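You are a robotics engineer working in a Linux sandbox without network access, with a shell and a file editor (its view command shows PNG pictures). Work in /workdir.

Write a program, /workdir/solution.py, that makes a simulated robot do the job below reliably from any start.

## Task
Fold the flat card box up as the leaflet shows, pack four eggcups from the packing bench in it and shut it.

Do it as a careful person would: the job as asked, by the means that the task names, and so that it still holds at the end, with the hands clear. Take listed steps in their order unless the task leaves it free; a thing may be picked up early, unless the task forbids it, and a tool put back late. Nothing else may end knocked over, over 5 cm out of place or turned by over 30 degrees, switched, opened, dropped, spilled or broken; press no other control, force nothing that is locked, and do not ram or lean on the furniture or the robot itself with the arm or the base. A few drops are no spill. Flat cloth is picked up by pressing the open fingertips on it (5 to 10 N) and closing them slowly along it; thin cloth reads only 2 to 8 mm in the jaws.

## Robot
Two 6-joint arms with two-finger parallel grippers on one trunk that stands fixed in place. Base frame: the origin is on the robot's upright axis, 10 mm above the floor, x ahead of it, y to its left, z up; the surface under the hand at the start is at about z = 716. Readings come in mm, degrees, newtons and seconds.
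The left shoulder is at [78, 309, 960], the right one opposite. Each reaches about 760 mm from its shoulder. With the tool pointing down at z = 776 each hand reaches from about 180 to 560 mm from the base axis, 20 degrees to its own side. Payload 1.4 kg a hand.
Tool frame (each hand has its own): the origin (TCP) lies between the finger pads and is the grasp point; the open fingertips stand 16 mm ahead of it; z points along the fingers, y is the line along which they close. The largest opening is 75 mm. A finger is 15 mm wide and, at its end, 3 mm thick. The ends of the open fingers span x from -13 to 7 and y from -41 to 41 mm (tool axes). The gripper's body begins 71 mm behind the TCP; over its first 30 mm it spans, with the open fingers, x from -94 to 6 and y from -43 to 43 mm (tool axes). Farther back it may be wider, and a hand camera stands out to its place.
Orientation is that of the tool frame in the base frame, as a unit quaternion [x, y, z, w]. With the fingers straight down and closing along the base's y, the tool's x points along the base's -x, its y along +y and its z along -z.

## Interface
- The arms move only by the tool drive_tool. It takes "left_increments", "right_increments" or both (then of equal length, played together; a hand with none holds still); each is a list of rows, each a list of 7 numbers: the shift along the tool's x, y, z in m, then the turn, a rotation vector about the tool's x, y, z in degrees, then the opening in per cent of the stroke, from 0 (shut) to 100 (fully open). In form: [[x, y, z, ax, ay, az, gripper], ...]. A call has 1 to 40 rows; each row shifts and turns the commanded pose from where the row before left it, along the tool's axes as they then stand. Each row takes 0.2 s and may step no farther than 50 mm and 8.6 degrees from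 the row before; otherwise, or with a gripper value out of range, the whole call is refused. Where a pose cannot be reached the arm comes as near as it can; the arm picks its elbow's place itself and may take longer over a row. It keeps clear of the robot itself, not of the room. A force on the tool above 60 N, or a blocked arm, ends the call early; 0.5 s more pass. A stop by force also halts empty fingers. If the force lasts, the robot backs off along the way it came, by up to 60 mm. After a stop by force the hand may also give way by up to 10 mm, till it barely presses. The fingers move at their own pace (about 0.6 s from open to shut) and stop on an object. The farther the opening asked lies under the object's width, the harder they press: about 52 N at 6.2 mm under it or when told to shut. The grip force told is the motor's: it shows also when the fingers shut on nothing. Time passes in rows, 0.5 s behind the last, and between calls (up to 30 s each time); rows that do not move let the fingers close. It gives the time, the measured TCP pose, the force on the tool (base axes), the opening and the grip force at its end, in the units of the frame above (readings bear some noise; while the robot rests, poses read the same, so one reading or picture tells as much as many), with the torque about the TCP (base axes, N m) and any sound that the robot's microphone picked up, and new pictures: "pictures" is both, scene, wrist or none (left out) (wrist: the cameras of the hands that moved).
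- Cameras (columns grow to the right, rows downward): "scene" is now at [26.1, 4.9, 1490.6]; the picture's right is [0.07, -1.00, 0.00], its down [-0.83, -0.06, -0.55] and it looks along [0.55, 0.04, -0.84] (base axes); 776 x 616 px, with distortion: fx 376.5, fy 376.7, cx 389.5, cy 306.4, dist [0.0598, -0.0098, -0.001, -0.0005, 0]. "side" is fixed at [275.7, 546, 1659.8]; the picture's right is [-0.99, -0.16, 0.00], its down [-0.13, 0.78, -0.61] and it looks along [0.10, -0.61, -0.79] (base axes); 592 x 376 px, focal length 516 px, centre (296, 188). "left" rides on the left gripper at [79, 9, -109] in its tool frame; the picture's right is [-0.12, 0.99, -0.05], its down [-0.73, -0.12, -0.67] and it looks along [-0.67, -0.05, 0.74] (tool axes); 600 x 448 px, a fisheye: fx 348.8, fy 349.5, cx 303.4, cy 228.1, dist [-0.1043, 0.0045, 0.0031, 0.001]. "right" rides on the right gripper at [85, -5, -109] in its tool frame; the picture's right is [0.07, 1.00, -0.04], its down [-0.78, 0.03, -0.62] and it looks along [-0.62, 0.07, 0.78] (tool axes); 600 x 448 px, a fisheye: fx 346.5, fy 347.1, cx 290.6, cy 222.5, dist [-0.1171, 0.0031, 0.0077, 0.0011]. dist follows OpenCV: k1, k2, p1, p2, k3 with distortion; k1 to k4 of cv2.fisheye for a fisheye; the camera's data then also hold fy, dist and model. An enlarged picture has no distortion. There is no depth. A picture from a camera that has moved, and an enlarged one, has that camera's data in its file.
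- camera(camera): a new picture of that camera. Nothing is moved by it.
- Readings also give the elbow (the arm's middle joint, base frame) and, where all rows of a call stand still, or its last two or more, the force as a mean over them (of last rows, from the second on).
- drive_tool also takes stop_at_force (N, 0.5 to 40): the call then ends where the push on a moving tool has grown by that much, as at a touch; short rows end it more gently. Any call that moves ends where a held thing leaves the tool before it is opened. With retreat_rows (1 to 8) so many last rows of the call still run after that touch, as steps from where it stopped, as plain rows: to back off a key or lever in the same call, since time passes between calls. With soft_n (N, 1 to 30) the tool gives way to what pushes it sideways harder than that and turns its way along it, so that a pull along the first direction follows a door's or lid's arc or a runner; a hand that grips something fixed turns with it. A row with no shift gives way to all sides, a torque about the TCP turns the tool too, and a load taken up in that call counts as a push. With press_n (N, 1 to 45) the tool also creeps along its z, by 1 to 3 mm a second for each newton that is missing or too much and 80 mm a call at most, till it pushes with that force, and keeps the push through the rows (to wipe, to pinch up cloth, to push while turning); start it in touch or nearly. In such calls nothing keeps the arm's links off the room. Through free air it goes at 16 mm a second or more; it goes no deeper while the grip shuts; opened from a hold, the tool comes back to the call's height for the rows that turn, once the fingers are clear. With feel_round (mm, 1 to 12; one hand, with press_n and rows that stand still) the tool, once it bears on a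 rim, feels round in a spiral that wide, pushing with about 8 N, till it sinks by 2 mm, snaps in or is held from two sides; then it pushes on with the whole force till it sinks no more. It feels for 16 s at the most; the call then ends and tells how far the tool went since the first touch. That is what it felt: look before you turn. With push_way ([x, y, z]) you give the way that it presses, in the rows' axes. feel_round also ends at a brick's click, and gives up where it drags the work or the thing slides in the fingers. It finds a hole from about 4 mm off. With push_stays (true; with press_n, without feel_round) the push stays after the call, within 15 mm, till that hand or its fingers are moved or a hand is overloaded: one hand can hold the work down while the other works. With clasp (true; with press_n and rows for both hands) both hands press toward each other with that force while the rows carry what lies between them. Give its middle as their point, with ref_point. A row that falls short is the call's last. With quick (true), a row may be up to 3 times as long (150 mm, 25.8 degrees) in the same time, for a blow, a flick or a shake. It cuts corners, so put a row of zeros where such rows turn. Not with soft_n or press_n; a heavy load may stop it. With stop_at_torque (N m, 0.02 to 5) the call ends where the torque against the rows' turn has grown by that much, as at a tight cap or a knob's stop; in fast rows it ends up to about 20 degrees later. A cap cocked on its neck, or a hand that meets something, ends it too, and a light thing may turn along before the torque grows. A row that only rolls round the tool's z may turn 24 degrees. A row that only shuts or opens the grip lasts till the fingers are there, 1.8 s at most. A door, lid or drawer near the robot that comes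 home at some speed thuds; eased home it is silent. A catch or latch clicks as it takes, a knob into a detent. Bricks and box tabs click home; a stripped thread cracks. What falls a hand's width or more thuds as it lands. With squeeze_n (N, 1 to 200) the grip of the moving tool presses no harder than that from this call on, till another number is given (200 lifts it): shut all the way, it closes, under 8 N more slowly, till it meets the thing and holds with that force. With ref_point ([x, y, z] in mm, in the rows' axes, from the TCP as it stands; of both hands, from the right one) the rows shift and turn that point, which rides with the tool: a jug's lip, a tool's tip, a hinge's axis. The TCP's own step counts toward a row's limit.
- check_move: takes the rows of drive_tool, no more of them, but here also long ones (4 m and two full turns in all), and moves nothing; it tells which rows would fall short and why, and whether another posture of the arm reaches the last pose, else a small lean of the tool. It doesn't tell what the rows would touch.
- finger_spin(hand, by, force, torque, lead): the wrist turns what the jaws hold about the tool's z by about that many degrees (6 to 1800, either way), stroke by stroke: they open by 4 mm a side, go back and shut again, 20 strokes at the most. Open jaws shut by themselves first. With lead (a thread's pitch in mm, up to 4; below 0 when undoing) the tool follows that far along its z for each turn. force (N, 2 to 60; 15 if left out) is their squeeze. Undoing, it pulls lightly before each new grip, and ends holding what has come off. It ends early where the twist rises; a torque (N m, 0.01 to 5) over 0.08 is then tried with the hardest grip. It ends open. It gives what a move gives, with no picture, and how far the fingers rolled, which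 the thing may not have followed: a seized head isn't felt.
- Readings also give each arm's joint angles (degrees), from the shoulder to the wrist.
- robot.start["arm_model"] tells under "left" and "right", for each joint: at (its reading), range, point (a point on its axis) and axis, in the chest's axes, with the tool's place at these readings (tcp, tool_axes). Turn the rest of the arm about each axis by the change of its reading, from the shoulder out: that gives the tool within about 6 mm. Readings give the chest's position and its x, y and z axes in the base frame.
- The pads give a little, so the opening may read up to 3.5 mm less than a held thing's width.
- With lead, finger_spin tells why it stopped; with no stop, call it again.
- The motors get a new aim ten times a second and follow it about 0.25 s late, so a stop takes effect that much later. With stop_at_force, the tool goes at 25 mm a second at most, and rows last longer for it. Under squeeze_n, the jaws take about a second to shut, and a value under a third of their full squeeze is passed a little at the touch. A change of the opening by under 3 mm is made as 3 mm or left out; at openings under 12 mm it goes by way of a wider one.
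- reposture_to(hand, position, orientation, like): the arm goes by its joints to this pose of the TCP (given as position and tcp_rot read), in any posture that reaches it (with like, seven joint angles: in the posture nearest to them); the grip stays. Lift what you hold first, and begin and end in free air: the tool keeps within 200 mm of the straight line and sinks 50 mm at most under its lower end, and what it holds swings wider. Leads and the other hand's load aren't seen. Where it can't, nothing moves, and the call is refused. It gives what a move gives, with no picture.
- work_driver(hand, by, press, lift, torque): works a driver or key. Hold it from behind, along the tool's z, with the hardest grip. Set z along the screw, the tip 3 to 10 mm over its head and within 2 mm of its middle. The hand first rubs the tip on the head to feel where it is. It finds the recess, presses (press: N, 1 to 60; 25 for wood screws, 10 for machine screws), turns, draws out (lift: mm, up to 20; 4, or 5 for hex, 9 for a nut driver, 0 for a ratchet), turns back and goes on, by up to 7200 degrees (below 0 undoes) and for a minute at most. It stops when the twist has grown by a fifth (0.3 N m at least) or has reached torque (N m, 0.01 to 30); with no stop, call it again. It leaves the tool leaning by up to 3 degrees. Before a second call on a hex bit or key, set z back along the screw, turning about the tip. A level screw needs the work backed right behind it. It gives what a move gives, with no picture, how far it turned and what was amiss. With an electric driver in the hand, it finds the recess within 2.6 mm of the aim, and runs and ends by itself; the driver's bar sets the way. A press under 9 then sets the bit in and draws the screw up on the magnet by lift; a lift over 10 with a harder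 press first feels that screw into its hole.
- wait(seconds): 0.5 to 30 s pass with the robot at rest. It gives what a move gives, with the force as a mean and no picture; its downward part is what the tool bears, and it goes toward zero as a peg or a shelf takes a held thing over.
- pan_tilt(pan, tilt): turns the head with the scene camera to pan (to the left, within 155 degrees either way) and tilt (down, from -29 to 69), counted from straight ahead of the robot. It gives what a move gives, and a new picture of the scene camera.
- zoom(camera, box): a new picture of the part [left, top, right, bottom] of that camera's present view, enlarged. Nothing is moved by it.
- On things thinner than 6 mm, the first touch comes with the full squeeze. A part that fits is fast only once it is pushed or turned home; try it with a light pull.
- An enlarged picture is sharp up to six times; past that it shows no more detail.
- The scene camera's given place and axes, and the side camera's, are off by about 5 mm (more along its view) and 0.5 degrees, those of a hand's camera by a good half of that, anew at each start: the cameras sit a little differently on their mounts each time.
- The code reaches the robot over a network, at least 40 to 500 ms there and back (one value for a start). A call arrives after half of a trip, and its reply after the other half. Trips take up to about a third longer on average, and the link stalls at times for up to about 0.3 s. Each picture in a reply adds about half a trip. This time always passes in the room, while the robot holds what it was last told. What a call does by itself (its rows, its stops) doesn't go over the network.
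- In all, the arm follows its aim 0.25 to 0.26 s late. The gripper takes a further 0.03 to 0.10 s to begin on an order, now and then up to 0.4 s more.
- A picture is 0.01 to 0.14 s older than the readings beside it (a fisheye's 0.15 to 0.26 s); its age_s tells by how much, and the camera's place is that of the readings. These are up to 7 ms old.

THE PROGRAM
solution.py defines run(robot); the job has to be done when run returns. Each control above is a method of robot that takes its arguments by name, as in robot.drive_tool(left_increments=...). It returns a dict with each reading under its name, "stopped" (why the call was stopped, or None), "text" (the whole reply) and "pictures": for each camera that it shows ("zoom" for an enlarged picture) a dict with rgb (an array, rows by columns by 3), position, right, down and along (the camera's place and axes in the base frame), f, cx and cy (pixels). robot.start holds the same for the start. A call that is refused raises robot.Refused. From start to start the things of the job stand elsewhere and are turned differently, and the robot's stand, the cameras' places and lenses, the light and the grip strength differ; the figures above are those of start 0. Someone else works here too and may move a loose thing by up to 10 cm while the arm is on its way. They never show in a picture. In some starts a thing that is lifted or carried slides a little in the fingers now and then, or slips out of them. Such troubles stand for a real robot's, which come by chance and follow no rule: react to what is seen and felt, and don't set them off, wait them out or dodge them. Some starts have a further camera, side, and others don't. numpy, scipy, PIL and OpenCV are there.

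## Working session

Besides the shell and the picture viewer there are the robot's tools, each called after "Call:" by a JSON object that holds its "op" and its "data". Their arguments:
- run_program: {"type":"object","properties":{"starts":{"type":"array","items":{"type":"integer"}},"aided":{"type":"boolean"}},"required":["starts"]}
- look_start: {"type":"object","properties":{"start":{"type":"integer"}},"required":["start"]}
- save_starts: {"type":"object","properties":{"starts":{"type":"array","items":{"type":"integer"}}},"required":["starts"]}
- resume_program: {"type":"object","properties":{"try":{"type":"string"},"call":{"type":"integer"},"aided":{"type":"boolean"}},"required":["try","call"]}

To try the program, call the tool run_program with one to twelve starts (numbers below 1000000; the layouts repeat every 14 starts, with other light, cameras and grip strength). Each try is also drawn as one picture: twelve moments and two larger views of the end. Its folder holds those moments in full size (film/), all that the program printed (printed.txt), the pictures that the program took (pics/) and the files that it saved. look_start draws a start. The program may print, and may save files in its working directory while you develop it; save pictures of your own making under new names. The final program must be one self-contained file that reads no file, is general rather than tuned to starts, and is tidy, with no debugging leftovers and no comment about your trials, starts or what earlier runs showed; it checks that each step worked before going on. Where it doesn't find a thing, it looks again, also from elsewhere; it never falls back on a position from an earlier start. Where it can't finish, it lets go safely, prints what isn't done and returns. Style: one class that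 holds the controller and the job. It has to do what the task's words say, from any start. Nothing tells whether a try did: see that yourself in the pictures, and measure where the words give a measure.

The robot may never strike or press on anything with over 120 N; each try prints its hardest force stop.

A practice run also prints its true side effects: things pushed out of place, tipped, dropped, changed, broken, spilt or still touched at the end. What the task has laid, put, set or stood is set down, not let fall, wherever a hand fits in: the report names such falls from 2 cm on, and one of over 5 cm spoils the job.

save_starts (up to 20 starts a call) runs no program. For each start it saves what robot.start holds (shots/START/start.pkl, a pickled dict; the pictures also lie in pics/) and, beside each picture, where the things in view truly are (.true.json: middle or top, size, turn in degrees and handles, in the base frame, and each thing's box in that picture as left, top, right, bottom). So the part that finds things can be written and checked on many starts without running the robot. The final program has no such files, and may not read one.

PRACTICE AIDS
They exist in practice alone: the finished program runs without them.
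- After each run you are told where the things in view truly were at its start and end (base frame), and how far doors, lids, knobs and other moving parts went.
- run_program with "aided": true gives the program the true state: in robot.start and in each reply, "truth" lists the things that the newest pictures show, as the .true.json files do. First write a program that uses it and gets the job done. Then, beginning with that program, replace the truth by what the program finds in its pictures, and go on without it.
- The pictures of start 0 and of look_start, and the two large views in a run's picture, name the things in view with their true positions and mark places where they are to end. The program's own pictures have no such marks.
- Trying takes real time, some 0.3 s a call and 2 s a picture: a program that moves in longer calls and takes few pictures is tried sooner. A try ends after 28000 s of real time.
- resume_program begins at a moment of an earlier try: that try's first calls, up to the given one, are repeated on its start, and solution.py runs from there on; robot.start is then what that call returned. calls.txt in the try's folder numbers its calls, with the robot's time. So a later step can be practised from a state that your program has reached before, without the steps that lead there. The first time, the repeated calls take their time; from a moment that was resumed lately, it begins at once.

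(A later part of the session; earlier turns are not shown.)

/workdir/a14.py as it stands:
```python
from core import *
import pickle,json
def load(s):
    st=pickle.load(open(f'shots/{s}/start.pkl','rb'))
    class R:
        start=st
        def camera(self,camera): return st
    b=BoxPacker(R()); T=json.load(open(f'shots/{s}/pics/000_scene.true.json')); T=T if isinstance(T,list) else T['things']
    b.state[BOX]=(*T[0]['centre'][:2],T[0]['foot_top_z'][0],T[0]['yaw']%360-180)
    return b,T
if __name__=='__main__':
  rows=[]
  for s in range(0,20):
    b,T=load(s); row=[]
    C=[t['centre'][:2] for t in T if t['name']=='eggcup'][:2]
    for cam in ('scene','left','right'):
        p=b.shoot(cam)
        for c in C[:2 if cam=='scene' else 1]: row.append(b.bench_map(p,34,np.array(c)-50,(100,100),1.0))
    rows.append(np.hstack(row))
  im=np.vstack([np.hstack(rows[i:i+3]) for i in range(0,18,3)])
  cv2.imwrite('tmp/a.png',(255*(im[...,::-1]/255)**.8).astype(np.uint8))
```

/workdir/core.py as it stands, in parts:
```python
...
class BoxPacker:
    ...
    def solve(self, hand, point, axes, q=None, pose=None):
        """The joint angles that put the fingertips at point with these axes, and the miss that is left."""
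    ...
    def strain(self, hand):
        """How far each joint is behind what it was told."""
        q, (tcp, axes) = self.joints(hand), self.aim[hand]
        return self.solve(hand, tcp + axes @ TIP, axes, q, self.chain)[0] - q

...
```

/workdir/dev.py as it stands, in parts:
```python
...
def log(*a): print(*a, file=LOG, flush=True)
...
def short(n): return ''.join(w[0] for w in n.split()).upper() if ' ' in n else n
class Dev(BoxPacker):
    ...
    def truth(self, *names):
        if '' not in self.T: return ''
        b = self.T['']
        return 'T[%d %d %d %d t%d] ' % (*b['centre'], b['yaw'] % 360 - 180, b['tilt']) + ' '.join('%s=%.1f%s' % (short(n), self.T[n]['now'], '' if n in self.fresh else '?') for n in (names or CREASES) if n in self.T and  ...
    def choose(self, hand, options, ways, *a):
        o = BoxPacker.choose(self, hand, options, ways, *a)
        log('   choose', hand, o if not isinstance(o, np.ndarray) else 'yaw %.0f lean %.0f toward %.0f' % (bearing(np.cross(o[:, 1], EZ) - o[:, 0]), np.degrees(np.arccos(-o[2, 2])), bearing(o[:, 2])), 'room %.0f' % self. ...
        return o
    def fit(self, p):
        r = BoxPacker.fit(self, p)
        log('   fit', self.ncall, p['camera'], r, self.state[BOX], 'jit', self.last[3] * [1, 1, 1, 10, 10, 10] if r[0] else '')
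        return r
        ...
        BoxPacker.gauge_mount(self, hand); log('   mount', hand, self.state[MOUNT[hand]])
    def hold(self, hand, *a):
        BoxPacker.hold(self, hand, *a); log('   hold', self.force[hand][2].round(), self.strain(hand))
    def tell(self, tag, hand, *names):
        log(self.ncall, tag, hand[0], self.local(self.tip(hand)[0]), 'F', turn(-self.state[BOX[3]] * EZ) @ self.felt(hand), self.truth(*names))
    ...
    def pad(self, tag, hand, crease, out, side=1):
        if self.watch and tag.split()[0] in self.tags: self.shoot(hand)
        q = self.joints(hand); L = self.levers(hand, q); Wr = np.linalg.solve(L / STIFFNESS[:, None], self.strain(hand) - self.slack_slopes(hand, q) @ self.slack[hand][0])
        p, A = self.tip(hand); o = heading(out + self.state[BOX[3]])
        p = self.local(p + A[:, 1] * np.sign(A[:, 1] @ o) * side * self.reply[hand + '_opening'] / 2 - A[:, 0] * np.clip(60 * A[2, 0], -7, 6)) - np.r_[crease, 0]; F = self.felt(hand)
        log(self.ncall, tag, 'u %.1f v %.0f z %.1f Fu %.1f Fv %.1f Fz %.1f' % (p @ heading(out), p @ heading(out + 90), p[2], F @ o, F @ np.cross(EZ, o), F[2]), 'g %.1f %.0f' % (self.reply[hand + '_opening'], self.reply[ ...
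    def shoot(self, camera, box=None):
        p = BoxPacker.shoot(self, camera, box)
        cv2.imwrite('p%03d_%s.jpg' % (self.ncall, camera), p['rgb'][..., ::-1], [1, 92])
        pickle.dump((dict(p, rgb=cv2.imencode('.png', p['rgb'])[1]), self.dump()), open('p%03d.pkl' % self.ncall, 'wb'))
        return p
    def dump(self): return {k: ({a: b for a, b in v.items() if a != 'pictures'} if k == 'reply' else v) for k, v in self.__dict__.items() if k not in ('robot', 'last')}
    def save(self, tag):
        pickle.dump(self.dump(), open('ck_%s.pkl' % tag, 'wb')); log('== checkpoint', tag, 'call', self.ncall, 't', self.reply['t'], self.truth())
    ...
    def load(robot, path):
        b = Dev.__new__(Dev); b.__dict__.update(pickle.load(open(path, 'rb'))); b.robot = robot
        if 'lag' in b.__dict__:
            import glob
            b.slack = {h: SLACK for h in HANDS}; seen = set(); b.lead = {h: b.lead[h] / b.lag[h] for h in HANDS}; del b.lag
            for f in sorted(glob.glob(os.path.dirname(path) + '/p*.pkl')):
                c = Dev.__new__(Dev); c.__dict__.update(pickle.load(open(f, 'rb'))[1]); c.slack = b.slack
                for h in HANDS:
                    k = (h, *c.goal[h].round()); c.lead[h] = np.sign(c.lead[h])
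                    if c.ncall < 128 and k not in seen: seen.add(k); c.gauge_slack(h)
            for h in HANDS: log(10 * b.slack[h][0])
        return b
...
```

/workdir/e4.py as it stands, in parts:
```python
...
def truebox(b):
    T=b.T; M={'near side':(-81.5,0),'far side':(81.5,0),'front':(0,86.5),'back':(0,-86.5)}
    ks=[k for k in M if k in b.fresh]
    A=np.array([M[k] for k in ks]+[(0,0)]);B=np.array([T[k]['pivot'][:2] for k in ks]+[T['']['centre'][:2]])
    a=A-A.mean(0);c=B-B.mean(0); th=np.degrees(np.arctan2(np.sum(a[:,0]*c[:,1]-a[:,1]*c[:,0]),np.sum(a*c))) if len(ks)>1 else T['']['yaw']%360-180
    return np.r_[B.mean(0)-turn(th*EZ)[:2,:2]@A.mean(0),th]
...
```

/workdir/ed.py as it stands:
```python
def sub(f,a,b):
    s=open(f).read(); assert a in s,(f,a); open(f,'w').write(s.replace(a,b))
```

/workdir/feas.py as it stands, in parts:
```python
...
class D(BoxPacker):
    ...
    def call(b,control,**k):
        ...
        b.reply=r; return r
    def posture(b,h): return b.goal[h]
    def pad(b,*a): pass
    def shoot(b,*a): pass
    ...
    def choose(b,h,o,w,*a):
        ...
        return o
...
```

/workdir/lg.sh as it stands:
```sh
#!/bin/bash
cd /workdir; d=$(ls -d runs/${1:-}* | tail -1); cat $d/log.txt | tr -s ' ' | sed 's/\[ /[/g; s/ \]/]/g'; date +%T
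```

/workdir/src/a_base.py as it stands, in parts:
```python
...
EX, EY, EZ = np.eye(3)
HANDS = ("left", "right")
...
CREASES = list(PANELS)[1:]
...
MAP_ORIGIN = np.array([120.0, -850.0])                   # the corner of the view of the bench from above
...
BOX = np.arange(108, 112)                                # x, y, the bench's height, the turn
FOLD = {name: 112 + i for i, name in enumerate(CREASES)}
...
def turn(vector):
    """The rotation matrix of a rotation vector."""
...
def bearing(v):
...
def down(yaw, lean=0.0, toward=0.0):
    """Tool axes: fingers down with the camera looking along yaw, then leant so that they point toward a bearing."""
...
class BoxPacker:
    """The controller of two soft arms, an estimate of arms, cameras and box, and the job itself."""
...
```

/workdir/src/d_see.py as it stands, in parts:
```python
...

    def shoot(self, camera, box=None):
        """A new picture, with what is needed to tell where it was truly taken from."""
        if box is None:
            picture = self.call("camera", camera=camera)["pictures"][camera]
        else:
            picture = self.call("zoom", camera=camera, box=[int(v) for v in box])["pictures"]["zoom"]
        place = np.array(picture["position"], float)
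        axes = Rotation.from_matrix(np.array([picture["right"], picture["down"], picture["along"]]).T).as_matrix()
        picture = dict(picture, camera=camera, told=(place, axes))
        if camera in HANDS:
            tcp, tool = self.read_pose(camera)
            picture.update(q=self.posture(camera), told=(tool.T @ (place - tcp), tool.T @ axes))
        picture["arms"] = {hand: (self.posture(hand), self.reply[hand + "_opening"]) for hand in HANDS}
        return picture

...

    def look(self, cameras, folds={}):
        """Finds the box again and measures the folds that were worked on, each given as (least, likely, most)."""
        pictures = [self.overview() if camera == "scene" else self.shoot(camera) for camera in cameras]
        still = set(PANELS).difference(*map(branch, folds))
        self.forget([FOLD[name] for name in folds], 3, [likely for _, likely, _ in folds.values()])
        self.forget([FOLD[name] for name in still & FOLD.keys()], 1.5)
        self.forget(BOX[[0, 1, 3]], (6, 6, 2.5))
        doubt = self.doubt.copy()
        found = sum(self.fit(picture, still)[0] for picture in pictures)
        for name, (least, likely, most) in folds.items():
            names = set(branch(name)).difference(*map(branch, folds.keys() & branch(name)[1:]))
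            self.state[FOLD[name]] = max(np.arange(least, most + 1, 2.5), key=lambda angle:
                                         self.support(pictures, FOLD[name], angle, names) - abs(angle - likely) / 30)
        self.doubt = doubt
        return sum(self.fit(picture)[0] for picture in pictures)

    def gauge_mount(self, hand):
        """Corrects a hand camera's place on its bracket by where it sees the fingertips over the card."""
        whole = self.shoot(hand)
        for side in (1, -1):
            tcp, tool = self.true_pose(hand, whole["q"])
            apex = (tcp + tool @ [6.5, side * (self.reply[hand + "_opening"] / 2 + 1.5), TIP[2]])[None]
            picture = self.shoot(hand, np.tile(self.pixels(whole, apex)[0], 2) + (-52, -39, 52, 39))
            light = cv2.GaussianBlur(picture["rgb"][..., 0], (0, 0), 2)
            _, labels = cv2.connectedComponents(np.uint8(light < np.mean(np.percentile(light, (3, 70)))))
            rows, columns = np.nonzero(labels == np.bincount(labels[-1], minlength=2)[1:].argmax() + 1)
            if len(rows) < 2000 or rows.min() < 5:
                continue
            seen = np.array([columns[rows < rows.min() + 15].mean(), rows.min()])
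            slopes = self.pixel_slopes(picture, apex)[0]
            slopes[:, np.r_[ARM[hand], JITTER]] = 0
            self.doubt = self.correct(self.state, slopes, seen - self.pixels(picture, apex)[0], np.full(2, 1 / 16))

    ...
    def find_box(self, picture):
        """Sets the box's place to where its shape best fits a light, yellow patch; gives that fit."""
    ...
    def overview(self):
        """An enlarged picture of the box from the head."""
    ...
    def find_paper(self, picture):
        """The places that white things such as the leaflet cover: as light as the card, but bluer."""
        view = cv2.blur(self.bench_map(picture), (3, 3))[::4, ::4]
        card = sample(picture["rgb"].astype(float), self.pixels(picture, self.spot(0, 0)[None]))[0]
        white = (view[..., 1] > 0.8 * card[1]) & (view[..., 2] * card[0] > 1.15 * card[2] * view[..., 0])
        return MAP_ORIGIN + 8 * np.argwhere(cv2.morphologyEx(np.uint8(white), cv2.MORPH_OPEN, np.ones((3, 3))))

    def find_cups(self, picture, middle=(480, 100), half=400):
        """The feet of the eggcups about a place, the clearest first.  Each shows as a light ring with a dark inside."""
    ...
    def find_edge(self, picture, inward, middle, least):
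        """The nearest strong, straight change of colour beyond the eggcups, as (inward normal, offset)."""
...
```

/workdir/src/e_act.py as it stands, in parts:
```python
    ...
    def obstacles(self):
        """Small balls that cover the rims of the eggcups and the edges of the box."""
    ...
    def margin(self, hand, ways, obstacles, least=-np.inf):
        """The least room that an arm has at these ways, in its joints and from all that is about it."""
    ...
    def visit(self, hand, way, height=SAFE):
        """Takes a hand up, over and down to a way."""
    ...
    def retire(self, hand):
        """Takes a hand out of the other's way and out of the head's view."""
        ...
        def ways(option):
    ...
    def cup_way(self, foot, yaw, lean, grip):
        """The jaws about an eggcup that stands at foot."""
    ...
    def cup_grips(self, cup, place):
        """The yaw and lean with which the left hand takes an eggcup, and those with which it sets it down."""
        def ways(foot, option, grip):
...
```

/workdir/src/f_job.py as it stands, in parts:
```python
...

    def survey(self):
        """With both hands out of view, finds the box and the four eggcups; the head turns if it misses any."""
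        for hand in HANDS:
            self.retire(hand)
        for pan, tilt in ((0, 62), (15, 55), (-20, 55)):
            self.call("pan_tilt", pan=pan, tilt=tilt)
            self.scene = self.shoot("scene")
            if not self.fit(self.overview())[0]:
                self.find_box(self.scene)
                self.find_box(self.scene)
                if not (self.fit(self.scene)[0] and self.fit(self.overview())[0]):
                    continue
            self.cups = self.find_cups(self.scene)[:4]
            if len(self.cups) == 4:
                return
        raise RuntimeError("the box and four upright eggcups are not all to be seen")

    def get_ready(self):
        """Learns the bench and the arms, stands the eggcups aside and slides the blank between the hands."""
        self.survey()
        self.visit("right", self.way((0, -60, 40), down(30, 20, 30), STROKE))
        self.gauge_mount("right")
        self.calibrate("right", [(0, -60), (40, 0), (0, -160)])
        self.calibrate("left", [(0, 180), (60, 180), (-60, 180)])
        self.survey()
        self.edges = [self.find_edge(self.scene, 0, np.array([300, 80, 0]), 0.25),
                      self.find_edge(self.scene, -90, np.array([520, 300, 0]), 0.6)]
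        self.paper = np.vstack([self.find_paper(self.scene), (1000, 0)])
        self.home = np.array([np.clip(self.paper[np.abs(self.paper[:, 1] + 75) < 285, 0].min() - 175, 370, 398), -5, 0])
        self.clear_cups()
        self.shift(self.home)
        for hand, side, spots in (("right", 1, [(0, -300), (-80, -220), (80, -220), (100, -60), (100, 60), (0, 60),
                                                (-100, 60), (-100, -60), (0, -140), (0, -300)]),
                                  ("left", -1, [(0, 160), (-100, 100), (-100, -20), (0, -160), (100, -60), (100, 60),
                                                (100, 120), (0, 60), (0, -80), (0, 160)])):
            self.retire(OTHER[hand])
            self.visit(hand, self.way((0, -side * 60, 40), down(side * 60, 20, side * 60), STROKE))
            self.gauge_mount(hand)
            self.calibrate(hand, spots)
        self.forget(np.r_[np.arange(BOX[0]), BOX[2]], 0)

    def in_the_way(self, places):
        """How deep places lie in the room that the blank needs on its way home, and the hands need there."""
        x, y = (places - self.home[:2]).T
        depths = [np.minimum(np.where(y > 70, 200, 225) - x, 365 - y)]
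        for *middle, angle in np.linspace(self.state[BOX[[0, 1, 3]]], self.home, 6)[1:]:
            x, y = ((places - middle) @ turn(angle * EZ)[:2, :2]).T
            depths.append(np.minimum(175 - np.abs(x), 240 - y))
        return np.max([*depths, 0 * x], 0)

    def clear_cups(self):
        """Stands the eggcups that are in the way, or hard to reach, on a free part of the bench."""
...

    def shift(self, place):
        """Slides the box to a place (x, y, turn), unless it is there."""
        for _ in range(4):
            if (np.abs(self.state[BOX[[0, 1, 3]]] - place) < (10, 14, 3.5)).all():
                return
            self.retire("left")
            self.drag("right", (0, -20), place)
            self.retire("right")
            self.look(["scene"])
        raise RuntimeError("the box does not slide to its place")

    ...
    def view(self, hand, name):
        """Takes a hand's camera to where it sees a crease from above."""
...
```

```bash
cd /workdir && python3 - <<'E'
from ed import sub
f='src/d_see.py'
sub(f,'''    def shoot(self, camera, box=None):
        """A new picture, with what is needed to tell where it was truly taken from."""
        if box is None:
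            picture = self.call("camera", camera=camera)["pictures"][camera]
        else:
            picture = self.call("zoom", camera=camera, box=[int(v) for v in box])["pictures"]["zoom"]
''','''    def shoot(self, camera, box=None, head=None):
        """A new picture, with what is needed to tell where it was truly taken from."""
        if box is not None:
            picture = self.call("zoom", camera=camera, box=[int(v) for v in box])["pictures"]["zoom"]
        elif head is not None:
            picture = self.call("pan_tilt", pan=head[0], tilt=head[1])["pictures"][camera]
        else:
            picture = self.call("camera", camera=camera)["pictures"][camera]
''')
sub(f,'''    def look(self, cameras, folds={}):
        """Finds the box again and measures''','''    def measure(self, cameras, folds):
        """Measures the box's place and''')
sub(f,'''        found = sum(self.fit(picture, still)[0] for picture in pictures)
''','''        if not sum(self.fit(picture, still)[0] for picture in pictures):
            return False
''')
sub(f,"return sum(self.fit(picture)[0] for picture in pictures)","return sum(self.fit(picture)[0] for picture in pictures) > 40")
f='src/f_job.py'
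s=open(f).read()
a=s.index('    def survey('); b=s.index('    def get_ready(')
s=s[:a]+'''    def glances(self):
        """Pictures from the head, turned one way after another, with both hands out of view."""
        for hand in HANDS:
            self.retire(hand)
        for head in ((0, 62), (15, 55), (-20, 55)):
            self.scene = self.shoot("scene", head=head)
            yield self.scene

    def seek_box(self):
        for picture in self.glances():
            self.find_box(picture)
            self.find_box(picture)
            if self.fit(picture)[0] and self.fit(self.overview())[0]:
                return
        raise RuntimeError("the box is not to be seen")

    def seek_cups(self):
        for picture in self.glances():
            self.cups = self.find_cups(picture)[:4]
            if len(self.cups) == 4:
                return
        raise RuntimeError("four upright eggcups are not to be seen")

    def look(self, cameras, folds={}):
        """Measures the box; if it is not where it was, looks again with the hands away, and then everywhere."""
        if not self.measure(cameras, folds):
            for hand in HANDS:
                self.retire(hand)
            if not self.measure(["scene"], folds):
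                self.seek_box()
                self.measure(["scene"], folds)

'''+s[b:]
s=s.replace('''        self.survey()
        self.visit("right"''','''        self.seek_box()
        self.seek_cups()
        self.visit("right"''').replace('''        self.survey()
        self.edges''','''        self.seek_cups()
        self.look(["scene"])
        self.edges''').replace('self.survey()','self.seek_cups()')
open(f,'w').write(s)
f='dev.py'
s=open(f).read()
a=s.index("        if 'lag' in b.__dict__:"); b=s.index("        return b\n    def play")
s=s[:a]+s[b:]
a=s.index("    def fit(self, p):"); b=s.index("    def gauge_mount")
s=s[:a]+'''    fits = ()
    def fit(self, p, *a):
        r = BoxPacker.fit(self, p, *a)
        self.fits = (*self.fits, '%s%d/%d' % (p['camera'][0], *r))
        return r
    def calibrate(self, hand, spots):
        self.fits = (); BoxPacker.calibrate(self, hand, spots); log(self.ncall, 'cal', *self.fits, self.state[BOX], self.truth('lid'))
    def measure(self, cameras, folds):
        self.fits = (); pickle.dump((cameras, folds, self.dump()), open('m%03d.pkl' % self.ncall, 'wb')); n = self.ncall
        r = BoxPacker.measure(self, cameras, folds)
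        d = (self.state[BOX[[0, 1, 3]]] - truebox(self)) if self.fresh and '' in self.T else ''
        pickle.dump((self.T, self.fresh), open('t%03d.pkl' % n, 'wb'))
        log(n, 'LOOK', *self.fits[-len(cameras):], self.state[BOX[[0, 1, 3]]], 'err', d, *['%s=%.0f(%s)' % (short(k), self.state[FOLD[k]], '%.0f' % self.T[k]['now'] if k in self.fresh else '') for k in CREASES if k in folds or (k in self.fresh and abs(self.T[k]['now'] - self.state[FOLD[k]]) > 6)], '' if r else 'LOST')
        return r
    def carry(self, cup, place):
        r = BoxPacker.carry(self, cup, place); log(self.ncall, 'carry', cup[:2], place[:2], r); return r
    def drag(self, hand, grasp, place):
        log(self.ncall, 'drag', np.array(place)); BoxPacker.drag(self, hand, grasp, place)
'''+s[b:]
a=s.index("    def choose(self"); b=s.index("    fits = ()")
s=s[:a]+'''    def choose(self, hand, options, ways, *a):
        o = BoxPacker.choose(self, hand, options, ways, *a); who = traceback.extract_stack()[-2].name
        if who != 'best':
            m = self.margin(hand, ways(o), self.obstacles())
            if m < 0: log('   choose', who, hand, o if not isinstance(o, np.ndarray) else '', 'room %.0f' % m, ' '.join('%s%.0f' % p for p in zip(('joint', 'elbow', 'bench', 'box', 'trunk', 'arm'), self.rooms) if p[1] < 6))
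        return o
'''+s[b:]
s=s.replace("def shoot(self, camera, box=None):\n        p = BoxPacker.shoot(self, camera, box)","def shoot(self, camera, box=None, head=None):\n        p = BoxPacker.shoot(self, camera, box, head)")
s=s.replace("[1, 92])","[1, 95])").replace("pickle.dump((dict(p, rgb=cv2.imencode('.png', p['rgb'])[1]), self.dump())","pickle.dump((dict(p, rgb=None), self.dump())")
s=s.replace("if a != 'pictures'} if k == 'reply' else v)","if a not in ('pictures', 'rgb')} if k in ('reply', 'scene') else v)")
s=s.replace("""    def hold(self, hand, *a):
        BoxPacker.hold(self, hand, *a); log('   hold', self.force[hand][2].round(), self.strain(hand))
""","")
s=s.replace("log(self.ncall, tag, 'u %.1f","log('    .', self.ncall, tag, 'u %.1f")
open(f,'w').write(s)
E
cat > e5.py <<'E'
STEPS=('get_ready','break_creases','raise_sides','tuck_ears','fold_front','fold_back','fold_lid','pack','shut_lid')
def main(robot):
    t=time.time()
    b=Dev.load(robot,FROM) if FROM else Dev(robot); S=STEPS[STEPS.index(FROM.split('ck_')[1][:-4])+1:] if FROM else STEPS
    for s in S:
        getattr(b,s)(); b.save(s); log('   real %.0f'%(time.time()-t))
        if s=='get_ready': log('   edges',[(round(bearing(n)),round(d)) for n,d in b.edges],'home',b.home)
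        if s==UNTIL: break
E
cat > mk.sh <<'E'
#!/bin/bash
# mk.sh [run/ck step] [until]
cd /workdir; if [ -n "$1" ]; then F="'/workdir/runs/$(ls runs | grep "^${1%%/*}" | head -1)/ck_${1##*/}.pkl'"; grep "checkpoint ${1##*/} " runs/${1%%/*}*/log.txt | cut -c1-50; else F=None; fi
echo "FROM=$F; UNTIL='$2'" > tmp/cfg.py; ./build.sh "e4.py tmp/cfg.py e5.py"
E
chmod +x mk.sh; ./mk.sh; df -h . | tail -1; du -sh runs
cat > a16.py <<'E'
from a14 import *
import time
np.set_printoptions(precision=0,suppress=True,linewidth=200)
for s in range(14):
    b,T=load(s); p=b.scene=b.shoot('scene'); true=b.state[BOX].copy(); b.state[BOX]=(450,-150,724,0); t=time.time(); b.find_box(p); b.find_box(p); r=b.fit(p)
    b.cups=[np.r_[t['centre'][:2],b.state[BOX[2]]] for t in T if t['name']=='eggcup']
    o=[s,b.state[BOX]-true,r]
    b.edges=[b.find_edge(p,0,np.array([300,80,0]),.25),b.find_edge(p,-90,np.array([520,300,0]),.8)]
    b.paper=np.vstack([b.find_paper(p),(1000,0)]); b.paper=b.paper[np.abs(b.paper[:,1])<300]
    px=b.paper[np.abs(b.paper[:,1]+75)<285,0].min(); b.home=np.array([np.clip(px-175,370,398),-5,0]); o+=[px,round(b.edges[1][1])]
    b.goal['right']=b.solve('right',np.array([200,-560,950.]),down(-60))[0]
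    def carry(c,q):
        g=b.cup_grips(c,q); m=b.margin('left',[b.cup_way(c,*g[0],75),b.cup_way(q,*g[1],60)],b.obstacles()); o.append('%s l%d m%d'%(q[:2],g[0][1],m)); return True
    b.carry=carry
    try: b.clear_cups()
    except RuntimeError as e: o=o[:10]+[e]
    print(*o,'%.0fs'%(time.time()-t))
E
python3 a16.py
```

```text
/dev/vda        252G  2.2G   79G   3% /
725M	runs
0 [7. 9. 1. 0.] (270, 280) 648.0 -428 [316. 354.] l10 m12 [598. 300.] l20 m19 [598. 222.] l20 m16 [598. 144.] l20 m10 2s
1 [ 7.  8.  1. -0.] (139, 157) 120.0 -348 [574. 300.] l38 m13 [574. 222.] l20 m24 [628. 360.] l30 m21 3s
2 [-5.  5.  4.  1.] (207, 218) 744.0 -338 [598. 300.] l20 m19 [598. 222.] l20 m17 [598. 144.] l20 m10 [604.  66.] l30 m13 3s
3 [-3. -2.  7. -0.] (175, 184) 768.0 -399 [316. 372.] l10 m14 [394. 360.] l10 m39 [466. 390.] l10 m39 2s
4 [2. 5. 8. 0.] (254, 277) 640.0 -428 [280. 360.] l20 m8 [358. 360.] l10 m33 [436. 360.] l10 m18 [514. 360.] l10 m24 2s
5 [-5.  4.  6. -1.] (235, 262) 536.0 -383 [382. 360.] l10 m35 [460. 360.] l10 m11 [292. 354.] l10 m16 [538. 360.] l10 m9 2s
6 [-0. -3.  2.  0.] (219, 232) 624.0 -350 [598. 246.] l20 m11 [598. 168.] l20 m12 [598.  90.] l30 m16 [628.  18.] l38 m9 [628.  18.] l38 m9 no room could be cleared on the bench 10s
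7 [-1.  8.  6.  0.] (236, 243) 576.0 -341 [598. 300.] l20 m19 [598. 222.] l20 m15 [670. 270.] l38 m19 3s
8 [ 3. -1.  9. -0.] (207, 212) 664.0 -423 [598. 300.] l20 m17 [598. 222.] l20 m14 [598. 144.] l30 m22 [616.  66.] l30 m9 3s
9 [-8.  3.  5. -0.] (210, 222) 648.0 -411 [304. 354.] l10 m10 [382. 354.] l10 m37 [598. 300.] l20 m19 [598. 222.] l20 m17 2s
10 [ 3. 11.  9.  1.] (253, 282) 704.0 -396 [382. 360.] l10 m16 [460. 360.] l10 m40 [304. 354.] l10 m10 [538. 360.] l10 m23 2s
11 [-8. -2. 10.  0.] (141, 172) 1000.0 -496 [328. 360.] l10 m19 [370. 426.] l10 m33 [418. 360.] l10 m33 [472. 420.] l10 m19 2s
12 [-12.   9.   4.   1.] (225, 237) 688.0 -395 [598. 300.] l30 m13 [598. 222.] l30 m19 [598. 144.] l30 m22 [598.  66.] l30 m16 3s
13 [-1.  7.  5.  0.] (172, 183) 1000.0 -388 [598. 300.] l46 m8 [598. 222.] l20 m17 [604. 144.] l30 m21 [616.  66.] l30 m9 3s
```

```bash
cd /workdir && python3 - <<'E'
from ed import sub
f='src/f_job.py'
s=open(f).read()
a=s.index('    def in_the_way('); b=s.index('    def shift(')
s=s[:a]+'''    def unfitness(self, places):
        """How bad places are for eggcups: in the way of box or hands, near the leaflet or an edge, or far off."""
        x, y = (places - self.home[:2]).T
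        depths = [0 * x, np.minimum(np.interp(y, (40, 90), (225, 200)) - x, 365 - y)]
        for *middle, angle in np.linspace(self.state[BOX[[0, 1, 3]]], self.home, 6)[1:]:
            x, y = ((places - middle) @ turn(angle * EZ)[:2, :2]).T
            depths.append(np.minimum(175 - np.abs(x), 240 - y))
        reach = np.linalg.norm(places - self.model["left"]["point"][0, :2], axis=1)
        return (np.max(depths, 0) + np.maximum(70 - cdist(places, self.paper).min(1), 0)
                + 5 * sum(np.maximum(offset + 50 - places @ normal[:2], 0) for normal, offset in self.edges)
                + np.maximum(reach - 625, 0) + np.abs(reach - 350) / 100)

    def clear_cups(self):
        """Stands the eggcups on a free part of the bench, as far as they are not there."""
        places = np.mgrid[280:720:6, -60:560:6].reshape(2, -1).T
        for _ in range(12):
            feet, unfitness = np.array(self.cups)[:, :2], self.unfitness(places)
            for i in np.argsort(-feet[:, 0]):
                costs = unfitness + 2 * np.maximum(78 - cdist(places, np.delete(feet, i, 0)).min(1), 0)
                if self.unfitness(feet)[i] > costs.min() + 15:
                    break
            else:
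                return
            place = np.r_[places[costs.argmin()], self.state[BOX[2]]]
            if self.carry(self.cups.pop(i), place):
                self.cups.append(place)
            else:
                self.seek_cups()
        raise RuntimeError("no room could be cleared on the bench")

'''+s[b:]
s=s.replace("self.paper = np.vstack([self.find_paper(self.scene), (1000, 0)])","self.paper = self.find_paper(self.scene)")
open(f,'w').write(s)
sub('src/d_see.py','''        return MAP_ORIGIN + 8 * np.argwhere(cv2.morphologyEx(np.uint8(white), cv2.MORPH_OPEN, np.ones((3, 3))))
''','''        places = MAP_ORIGIN + 8 * np.argwhere(cv2.morphologyEx(np.uint8(white), cv2.MORPH_OPEN, np.ones((3, 3))))
        return np.vstack([places[places[:, 0] > 400], (1000, 0)])
''')
sub('a16.py','np.vstack([b.find_paper(p),(1000,0)])','b.find_paper(p)')
E
./mk.sh "" break_creases; python3 a16.py | cut -d')' -f2 | cut -c1-130
```

```text
 648.0 -428 [598. 300.] l20 m19 [598. 222.] l20 m16 [598. 144.] l20 m10 [610.  66.] l30 m12 3s
 584.0 -348 [580. 360.] l30 m17 [598. 282.] l38 m13 [598. 204.] l20 m16 [598. 126.] l30 m22 3s
 744.0 -338 [598. 300.] l20 m19 [598. 222.] l20 m17 [598. 144.] l20 m10 [610.  66.] l30 m12 3s
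 768.0 -399 [400. 384.] l10 m14 [478. 360.] l10 m35 [322. 378.] l10 m24 2s
 640.0 -428 [406. 360.] l20 m18 [328. 366.] l10 m18 [484. 360.] l10 m24 [598. 300.] l20 m16 2s
 536.0 -383 [406. 360.] l10 m35 [484. 360.] l10 m36 [562. 360.] l10 m11 [574. 282.] l10 m9 2s
 624.0 -350 [598. 246.] l20 m11 [598. 168.] l20 m12 [598.  90.] l30 m16 [622.  12.] l38 m11 3s
 576.0 -341 [598. 300.] l20 m19 [598. 222.] l20 m17 [670. 270.] l38 m10 3s
 664.0 -423 [598. 300.] l20 m17 [598. 222.] l20 m14 [598. 144.] l30 m22 [616.  66.] l30 m9 3s
 648.0 -411 [598. 300.] l20 m19 [598. 222.] l20 m17 [598. 144.] l30 m17 [610.  66.] l30 m12 2s
 704.0 -396 [406. 360.] l10 m16 [484. 360.] l10 m37 [562. 360.] l10 m15 [598. 288.] l20 m17 2s
 1000.0 -496 [400. 384.] l10 m20 [334. 426.] l10 m21 [478. 360.] l10 m35 [538. 414.] l10 m20 2s
 688.0 -395 [598. 300.] l30 m13 [598. 222.] l30 m19 [598. 144.] l30 m22 [610.  66.] l30 m11 3s
 1000.0 -388 [598. 300.] l46 m8 [598. 222.] l20 m17 [604. 144.] l30 m21 [616.  66.] l30 m9 3s
```

```bash
cd /workdir && ./mk.sh && python3 -m pyflakes solution.py 2>/dev/null | head
```

```text
(no output)
```

Call:
{"op": "run_program", "data": {"starts": [4,1], "aided": true}}

```text
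start 4: the program ran to its end; ended at 1160 s after 513 calls; force stops 1, the hardest at 60 N; side effects: none; picture: runs/058_start4/film.png
truly, at the start (base frame, mm): flat card box middle [351.0, -161.0, 718.0], turned 171.0 degrees; eggcup middle [532.0, 34.0, 735.0], turned -174.0 degrees; flat card box inside top [351.0, -163.0, 720.0], turned 171.0 degrees; eggcup middle [316.0, 134.0, 735.0], turned 69.0 degrees; eggcup middle [448.0, 103.0, 735.0], turned 138.0 degrees; eggcup middle [262.0, 31.0, 735.0], turned -32.0 degrees; flat card box right side middle [245.0, -144.0, 718.0], turned to -0.0 degrees (shut 90.0, open 0.0); flat card box inner wall middle [377.0, 7.0, 718.0], turned to -0.0 degrees (shut 90.0, open 0.0); flat card box wall top middle [373.0, -22.0, 718.0], turned to -0.0 degrees (shut 90.0, open 0.0); flat card box right back ear middle [228.0, -255.0, 718.0], turned to 0.0 degrees (shut 90.0, open 0.0); flat card box back wall middle [334.0, -272.0, 718.0], turned to -0.0 degrees (shut 90.0, open 0.0); flat card box right front ear middle [263.0, -33.0, 718.0], turned to -0.0 degrees (shut 90.0, open 0.0); flat card box front wall middle [369.0, -50.0, 718.0], turned to -0.0 degrees (shut 90.0, open 0.0); flat card box left side middle [457.0, -178.0, 718.0], turned to -0.0 degrees (shut 90.0, open 0.0); flat card box left back ear middle [440.0, -288.0, 718.0], turned to 0.0 degrees (shut 90.0, open 0.0); flat card box left front ear middle [474.0, -66.0, 718.0], turned to -0.0 degrees (shut 90.0, open 0.0)
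truly, at the end (base frame, mm): flat card box middle [401.0, -10.0, 718.0], turned -179.0 degrees; eggcup middle [436.0, 24.0, 738.0], turned -143.0 degrees; flat card box inside top [401.0, -12.0, 720.0], turned -179.0 degrees; eggcup middle [439.0, -45.0, 738.0], turned 167.0 degrees; eggcup middle [365.0, 22.0, 738.0], turned 100.0 degrees; eggcup middle [368.0, -45.0, 738.0], turned 27.0 degrees; flat card box wall top middle [400.0, 74.0, 769.0], turned to 89.2 degrees (shut 90.0, open 0.0); flat card box front wall middle [399.0, 77.0, 744.0], turned to 89.4 degrees (shut 90.0, open 0.0); flat card box inner wall middle [400.0, 70.0, 744.0], turned to 90.0 degrees (shut 90.0, open 0.0); flat card box right front ear middle [347.0, 72.0, 744.0], turned to 89.6 degrees (shut 90.0, open 0.0); flat card box left front ear middle [452.0, 75.0, 744.0], turned to 89.6 degrees (shut 90.0, open 0.0); flat card box lid flap middle [407.0, -277.0, 853.0], turned to 60.0 degrees (shut 90.0, open 0.0); flat card box lid middle [405.0, -209.0, 789.0], turned to -0.3 degrees (shut 90.0, open 0.0); flat card box right lid wing middle [330.0, -202.0, 807.0], turned to 95.3 degrees (shut 90.0, open 0.0); flat card box right side middle [319.0, -12.0, 744.0], turned to 89.3 degrees (shut 90.0, open 0.0); flat card box left side middle [483.0, -8.0, 744.0], turned to 89.3 degrees (shut 90.0, open 0.0)
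truly, parts that move: flat card box right side turns from 90 (shut) to 0 (open) degrees: -0 at the start, -0 to 151.5 on the way, 89.3 at the end; flat card box inner wall turns from 90 (shut) to 0 (open) degrees: -0 at the start, -0 to 122.1 on the way, 90 at the end; flat card box wall top turns from 90 (shut) to 0 (open) degrees: -0 at the start, -0 to 90.4 on the way, 89.2 at the end; flat card box right back ear turns from 90 (shut) to 0 (open) degrees: 0 at the start, -46.3 to 147.4 on the way, 86.4 at the end; flat card box back wall turns from 90 (shut) to 0 (open) degrees: -0 at the start, -0.8 to 90.5 on the way, 32.4 at the end; flat card box right front ear turns from 90 (shut) to 0 (open) degrees: -0 at the start, -46.4 to 146.8 on the way, 89.6 at the end; flat card box front wall turns from 90 (shut) to 0 (open) degrees: -0 at the start, -0.1 to 90.6 on the way, 89.4 at the end; flat card box left side turns from 90 (shut) to 0 (open) degrees: -0 at the start, -0 to 147.1 on the way, 89.3 at the end

start 1: the program ran to its end; ended at 454 s after 242 calls; force stops 0; side effects: none; picture: runs/058_start1/film.png
truly, at the start (base frame, mm): flat card box middle [502.0, -292.0, 727.0], turned 178.0 degrees; eggcup middle [479.0, 212.0, 742.0], turned 57.0 degrees; flat card box inside top [502.0, -293.0, 729.0], turned 178.0 degrees; eggcup middle [606.0, 88.0, 742.0], turned -120.0 degrees; eggcup middle [367.0, 42.0, 742.0], turned 15.0 degrees; eggcup middle [595.0, -27.0, 742.0], turned 171.0 degrees; flat card box right front ear middle [399.0, -175.0, 727.0], turned to -0.0 degrees (shut 90.0, open 0.0); flat card box right side middle [395.0, -288.0, 727.0], turned to -0.0 degrees (shut 90.0, open 0.0); flat card box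 front wall middle [506.0, -179.0, 727.0], turned to -0.0 degrees (shut 90.0, open 0.0); flat card box wall top middle [507.0, -151.0, 727.0], turned to -0.0 degrees (shut 90.0, open 0.0); flat card box inner wall middle [508.0, -122.0, 727.0], turned to -0.0 degrees (shut 90.0, open 0.0); flat card box right back ear middle [391.0, -399.0, 727.0], turned to 0.0 degrees (shut 90.0, open 0.0); paperweight middle [333.0, 810.0, 772.0], turned 12.0 degrees; flat card box back wall middle [498.0, -404.0, 727.0], turned to -0.0 degrees (shut 90.0, open 0.0); folded green t-shirt middle [283.0, 816.0, 755.0]; flat card box left front ear middle [613.0, -183.0, 727.0], turned to -0.0 degrees (shut 90.0, open 0.0)
truly, at the end (base frame, mm): flat card box middle [385.0, -20.0, 727.0], turned 177.0 degrees; eggcup middle [590.0, 294.0, 742.0], turned -159.0 degrees; flat card box inside top [385.0, -22.0, 729.0], turned 177.0 degrees; eggcup middle [593.0, 213.0, 742.0], turned 43.0 degrees; eggcup middle [634.0, 354.0, 742.0], turned 61.0 degrees; eggcup middle [606.0, 88.0, 742.0], turned -120.0 degrees; flat card box lid middle [375.0, -239.0, 727.0], turned to -0.0 degrees (shut 90.0, open 0.0); flat card box lid flap middle [371.0, -341.0, 727.0], turned to 0.2 degrees (shut 90.0, open 0.0); flat card box left lid wing middle [472.0, -247.0, 727.0], turned to 0.2 degrees (shut 90.0, open 0.0); flat card box right lid wing middle [278.0, -238.0, 727.0], turned to 0.0 degrees (shut 90.0, open 0.0); flat card box back wall middle [380.0, -132.0, 727.0], turned to -0.0 degrees (shut 90.0, open 0.0); flat card box left back ear middle [486.0, -136.0, 734.0], turned to 0.0 degrees (shut 90.0, open 0.0); flat card box right back ear middle [273.0, -127.0, 727.0], turned to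 0.2 degrees (shut 90.0, open 0.0); flat card box left side middle [491.0, -25.0, 734.0], turned to 15.1 degrees (shut 90.0, open 0.0); flat card box right side middle [278.0, -15.0, 727.0], turned to 0.0 degrees (shut 90.0, open 0.0); folded green t-shirt middle [283.0, 816.0, 755.0]
truly, parts that move: flat card box right front ear turns from 90 (shut) to 0 (open) degrees: -0 at the start, -0 to -0 on the way, 0 at the end; flat card box right side turns from 90 (shut) to 0 (open) degrees: -0 at the start, -0 to -0 on the way, 0 at the end; flat card box front wall turns from 90 (shut) to 0 (open) degrees: -0 at the start, -0.1 to 0.1 on the way, 0.1 at the end; flat card box wall top turns from 90 (shut) to 0 (open) degrees: -0 at the start, -0 to 10.4 on the way, 0.3 at the end; flat card box inner wall turns from 90 (shut) to 0 (open) degrees: -0 at the start, -0 to 48.2 on the way, 21.4 at the end; flat card box right back ear turns from 90 (shut) to 0 (open) degrees: 0 at the start, 0 to 0.2 on the way, 0.2 at the end; flat card box back wall turns from 90 (shut) to 0 (open) degrees: -0 at the start, -0.1 to 0.2 on the way, -0 at the end; flat card box left front ear turns from 90 (shut) to 0 (open) degrees: -0 at the start, -0 to -0 on the way, 0 at the end
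```

```bash
cd /workdir && for d in $(ls runs | tail -2); do echo "## $d"; ./lg.sh $d | grep -v '^ \. ' | cut -c1-200; done
```

```text
## 058_start1
 mount right [0.1 -3.1 5.5 0.1 0. -0.1]
18 cal r184/186 r111/112 r198/204 [506. -286.5 725.8 -2.1] T[502 -292 727 -2 t0] lid=0.0
26 cal l101/102 l75/76 l246/270 [507.2 -287.3 727.5 -2.2] T[502 -292 727 -2 t0] lid=0.0?
29 LOOK s339/341 [506.8 -287.3 -2.2] err [4.6 4.5 -0.2] 
41 carry [599. -25.] [598. 300.] True
48 carry [486. 212.] [598. 222.] False
62 carry [435. 258.] [598. 216.] True
73 carry [373. 43.] [640. 360.] True
75 drag [398. -5. 0.]
86 LOOK s0/341 [398. -5. 0.] err [-1. 36. 1.] LOST
87 LOOK s0/341 [398. -5. 0.] err [-1. 36. 1.] LOST
90 LOOK s338/341 [405.7 -39.2 -1.3] err [6.7 1.8 -0.3] 
91 drag [398. -5. 0.]
102 LOOK s338/341 [397.9 -9.2 -0.7] err [6.9 2.8 0.3] 
 mount right [0.5 -3.4 5.7 0. -0.1 -0.]
128 cal r204/247 r217/242 r173/196 r148/148 r95/95 r127/145 r134/134 r153/166 r189/224 r231/256 [397.6 -9.3 729.1 -0.7] T[391 -12 727 -1 t0] lid=0.0
 mount left [-0.6 -2.5 5.2 0.1 0.1 -0.]
155 cal l185/212 l234/254 l139/154 l119/129 l111/111 l218/230 l229/238 l155/191 l112/119 l230/269 [397.2 -8.3 728.5 -0.7] T[391 -12 727 -1 t0] lid=0.0?
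== checkpoint get_ready call 155 t 277.0 T[391 -12 727 -1 t0] 
 real 275
 edges [(9, 316), (-84, -345)] home [398. -5. 0.]
 choose prise left (-1, 0, 0) room -1 joint-1
168 LOOK s286/290 l237/264 [397.2 -17.1 -0.7] err [5.4 3.3 -0.2] inner=20(21) 
184 LOOK s254/258 r193/198 [398.8 -17.2 -0.9] err [5.6 3.4 -0.] FS=2(2) 
198 LOOK s236/259 r162/190 [382.1 -16.5 -1.] err [5.7 3.1 0.1] FS=13(15) 
212 LOOK s322/325 r213/241 [385.3 -16.9 -1.7] err [6. 3.2 -0.2] FW=1(0) 
226 LOOK s322/325 r225/240 [388.5 -16.7 -2.3] err [5.9 3.2 -0.1] FW=1(0) 
240 LOOK s322/324 r233/242 [390.5 -17. -2.6] err [5.8 3.4 -0.2] FW=1(0) 
Traceback (most recent call last):
 File "solution.py", line 1459, in run
 try: main(robot)
 ~~~~^^^^^^^
 File "solution.py", line 1493, in main
 getattr(b,s)(); b.save(s); log(' real %.0f'%(time.time()-t))
 ~~~~~~~~~~~~^^
 File "solution.py", line 1311, in break_creases
 self.fold(hand, name, 10, {name: (0, 20, 35)},
 ~~~~~~~~~^^^^^^^^^^^^^^^^^^^^^^^^^^^^^^^^^^^^^
 File "solution.py", line 1286, in fold
 raise RuntimeError(f"the {name} does not stay folded")
RuntimeError: the far wing does not stay folded

21:44:18
## 058_start4
 mount right [0.6 -1.3 4.9 0. -0. -0.]
18 cal r190/191 r88/88 r210/220 [352.3 -157.2 722.8 -8.9] T[351 -161 718 -9 t0] lid=0.0
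26 cal l153/153 l71/71 l247/270 [355.3 -159. 721. -9.1] T[351 -161 718 -9 t0] lid=0.0?
29 LOOK s333/341 [355. -159.3 -9.1] err [3.7 2. -0.1] 
33 carry [537. 34.] [406. 360.] False
47 carry [592. -31.] [406. 360.] True
58 carry [454. 102.] [328. 360.] True
69 carry [323. 134.] [598. 300.] True
80 carry [268. 31.] [598. 222.] True
82 drag [398. -5. 0.]
93 LOOK s339/341 [398.9 -10.4 -3.3] err [2.9 2.6 -0.3] 
 mount right [1.1 -1.4 4.9 0. -0.1 0.]
119 cal r206/246 r223/238 r175/186 r111/137 r84/94 r144/146 r81/93 r181/184 r202/206 r198/236 [398.7 -10.4 720.5 -3.3] T[396 -13 718 -3 t0] lid=0.0
 mount left [0.2 2.9 0.1 0.1 0. 0.]
146 cal l164/166 l240/245 l136/136 l115/124 l109/109 l236/241 l177/184 l189/190 l108/108 l265/268 [399.1 -10.3 720.4 -3.4] T[396 -13 718 -3 t0] lid=0.0?
== checkpoint get_ready call 146 t 292.9 T[396 -13 718 -3 t0] 
 real 281
 edges [(3, 234), (-92, -426)] home [398. -5. 0.]
159 LOOK s291/292 l254/256 [398.1 -21.1 -3.4] err [3.1 2.5 -0.2] inner=19(20) 
175 LOOK s261/264 r195/201 [387.3 -19.3 -4.] err [3.3 2.7 0.1] FS=16(16) 
189 LOOK s323/325 r209/239 [383.1 -19.7 -5.] err [3.2 2.1 0.1] FW=22(21) 
191 drag [398. -5. 0.]
202 LOOK s338/341 [401.6 -5.8 -1.8] err [2.6 2.2 0.2] 
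 choose prise right (-1, 5, 20) room -1 joint-1
215 LOOK s231/237 r206/220 [411.1 -7.4 -1.7] err [2.9 2.2 -0.2] NS=15(16) 
229 LOOK s301/307 r235/249 [416.1 -5.1 0.6] err [2.9 2.1 0.1] NW=13(15) 
243 LOOK s333/341 r226/257 [414.5 1.9 0.3] err [2.5 2.1 0.3] flap=16(21) 
== checkpoint break_creases call 245 t 510.3 T[412 0 718 0 t0] inner=20.3? flap=20.8 FS=15.5? FW=20.6 NS=15.5? NW=14.6
 real 532
245 drag [398. -5. 0.]
256 LOOK s334/341 [399.7 -4.9 -0.1] err [2.7 2.1 -0.1] 
257 LOOK s337/341 [399.8 -5. -0.2] err [2.8 2. -0.2] 
261 LOOK s252/257 [399.9 -5.2 -0.2] err [3.1 2. -0.2] 
272 LOOK s165/182 r139/185 [399.8 -5.4 -0.4] err [3.2 2.2 -0.] FS=91(87) FFE=-20(-14) FBE=-14(-14) 
284 LOOK s104/155 r99/183 [403.3 -6.1 1.3] err [2.7 2.1 -0.2] FFE=-20(-14) NS=87(89) NFE=-21(-21) NBE=-14(-21) 
== checkpoint raise_sides call 286 t 613.5 T[401 -8 718 1 t0] inner=20.2 flap=20.8? FS=87.3 FFE=-13.8 FBE=-13.7 FW=20.6? NS=89.2 NFE=-21.2 NBE=-21.1 NW=14.7?
 real 657
295 LOOK s167/244 r122/232 [403.8 -6.2 1.3] err [3. 2.2 -0.2] FS=89(86) FFE=-20(-14) FBE=85(84) NBE=-13(-21) 
306 LOOK s118/174 r97/150 [403.9 -6.4 1.3] err [3.1 2.4 -0.] FFE=-20(-14) NS=85(88) NBE=87(86) 
312 LOOK s252/365 [403. -7.6 1.4] err [3. 2.4 -0.6] 
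316 LOOK s151/227 [402.7 -7.5 1.4] err [2.9 2.3 0.] 
326 LOOK s158/217 l122/208 [402.8 -7.3 1.4] err [3. 2.5 0.] FS=89(86) FFE=87(87) 
337 LOOK s108/158 l90/129 [402.7 -7.5 1.4] err [2.9 2.3 0.1] NS=87(86) NFE=87(85) 
== checkpoint tuck_ears call 339 t 746.8 T[400 -10 718 2 t0] inner=20.2 flap=20.7? FS=86.3 FFE=86.8 FBE=83.5 FW=20.6? NS=85.7 NFE=85.1 NBE=86.4 NW=14.7?
 real 834
346 LOOK s130/181 l138/234 [402.5 -7.7 1.5] err [2.7 2.1 0.1] front=47(46) inner=20(21) 
358 LOOK s127/169 l132/229 [402.6 -7.5 1.5] err [2.6 2.1 -0.1] front=47(46) inner=50(49) 
 >> 372 heard: click, click
== checkpoint fold_front call 376 t 834.4 T[399 -8 718 1 t0] front=89.4 rim=89.2 inner=90.0 flap=20.7? FS=89.3 FFE=89.6 FBE=83.4 FW=20.6? NS=89.3 NFE=89.6 NBE=86.3 NW=14.7?
 real 961
380 LOOK s236/324 [402. -5.5 1.2] err [3. 2.5 0.2] 
384 LOOK s167/226 [402.2 -5.4 1.1] err [3. 2.2 -0.1] 
391 LOOK s150/244 r0/176 [402.2 -5.3 1.3] err [2.7 2.5 0.] back=33() 
397 LOOK s117/170 r134/234 [402.6 -5.8 1.2] err [2.8 2. -0.2] back=4(4) 
== checkpoint fold_back call 399 t 892.7 T[400 -8 718 1 t0] front=89.5 rim=89.2 inner=90.0 back=3.9 lid=-2.4? flap=22.1? FS=89.3 FFE=89.6 FBE=83.5 FW=20.6? NS=89.3 NFE=89.6 NBE=86.4 NW=14.7?
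 real 1029
403 LOOK s238/326 [403.7 -6.7 1.1] err [3.7 2.3 0.1] 
407 LOOK s119/188 [403.6 -8.5 1.4] err [3.3 0.4 0.1] 
417 LOOK s110/191 r91/155 [404. -8.1 1.2] err [3.7 0.8 -0.1] FW=100(96) 
429 LOOK s80/168 r82/150 [402.8 -8.5 1.5] err [2.6 0.4 0.2] NW=92(95) 
439 LOOK s111/245 r101/223 [402.8 -8.7 1.5] err [2.6 0.2 0.2] flap=65(60) 
445 LOOK s211/403 [403.4 -7. 1.2] err [3.4 2. 0.2] 
449 LOOK s156/302 [403.4 -6.8 1.2] err [3.2 1.8 -0.] 
456 LOOK s155/278 r0/113 [403.6 -6.7 1.2] err [3.3 2.2 -0.2] back=32() 
== checkpoint fold_lid call 458 t 1031.9 T[400 -9 718 1 t0] front=89.4 rim=89.2 inner=90.0 back=90.5? flap=60.0 FS=89.3 FFE=89.6 FBE=84.4 FW=96.0? NS=89.3 NFE=89.6 NBE=86.4 NW=95.3?
 real 1189
474 carry [324. 363.] [440.4 -42.9] True
485 carry [394. 363.] [439. 25.1] True
496 carry [595. 228.] [368.5 -44.4] True
507 carry [597. 305.] [367. 23.5] True
== checkpoint pack call 510 t 1147.3 T[401 -10 718 1 t0] front=89.4? rim=89.2? inner=90.0? back=32.4? flap=60.0 FS=89.3? FFE=89.6? FBE=84.3? FW=96.0? NS=89.3? NFE=89.6? NBE=86.4? NW=95.3
 real 1294
 >> 513 stops so far: 1, the hardest at 60 N
 >> 513 stopped in row 24 (right hand): the force on the tool passed its limit at 60 N (the readings are from after the stop); the commanded pose is now the measured one
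Traceback (most recent call last):
 File "solution.py", line 1077, in shut_lid
 self.move({"right": [behind(rest - 15, off=40)], "left": [ahead(91, 42)]})
 ~~~~~~~~~^^^^^^^^^^^^^^^^^^^^^^^^^^^^^^^^^^^^^^^^^^^^^^^^^^^^^^^^^^^^^^^^^
 File "solution.py", line 409, in move
 self.play(tracks, **options)
 ~~~~~~~~~^^^^^^^^^^^^^^^^^^^
 File "solution.py", line 1457, in play
 BoxPacker.play(self, tracks, **o)
 ~~~~~~~~~~~~~~^^^^^^^^^^^^^^^^^^^
 File "solution.py", line 363, in play
 raise RuntimeError(f"a move was cut short: {trouble}")
RuntimeError: a move was cut short: stopped in row 24 (right hand): the force on the tool passed its limit at 60 N (the readings are from after the stop); the commanded pose is now the measured one

21:44:18
```

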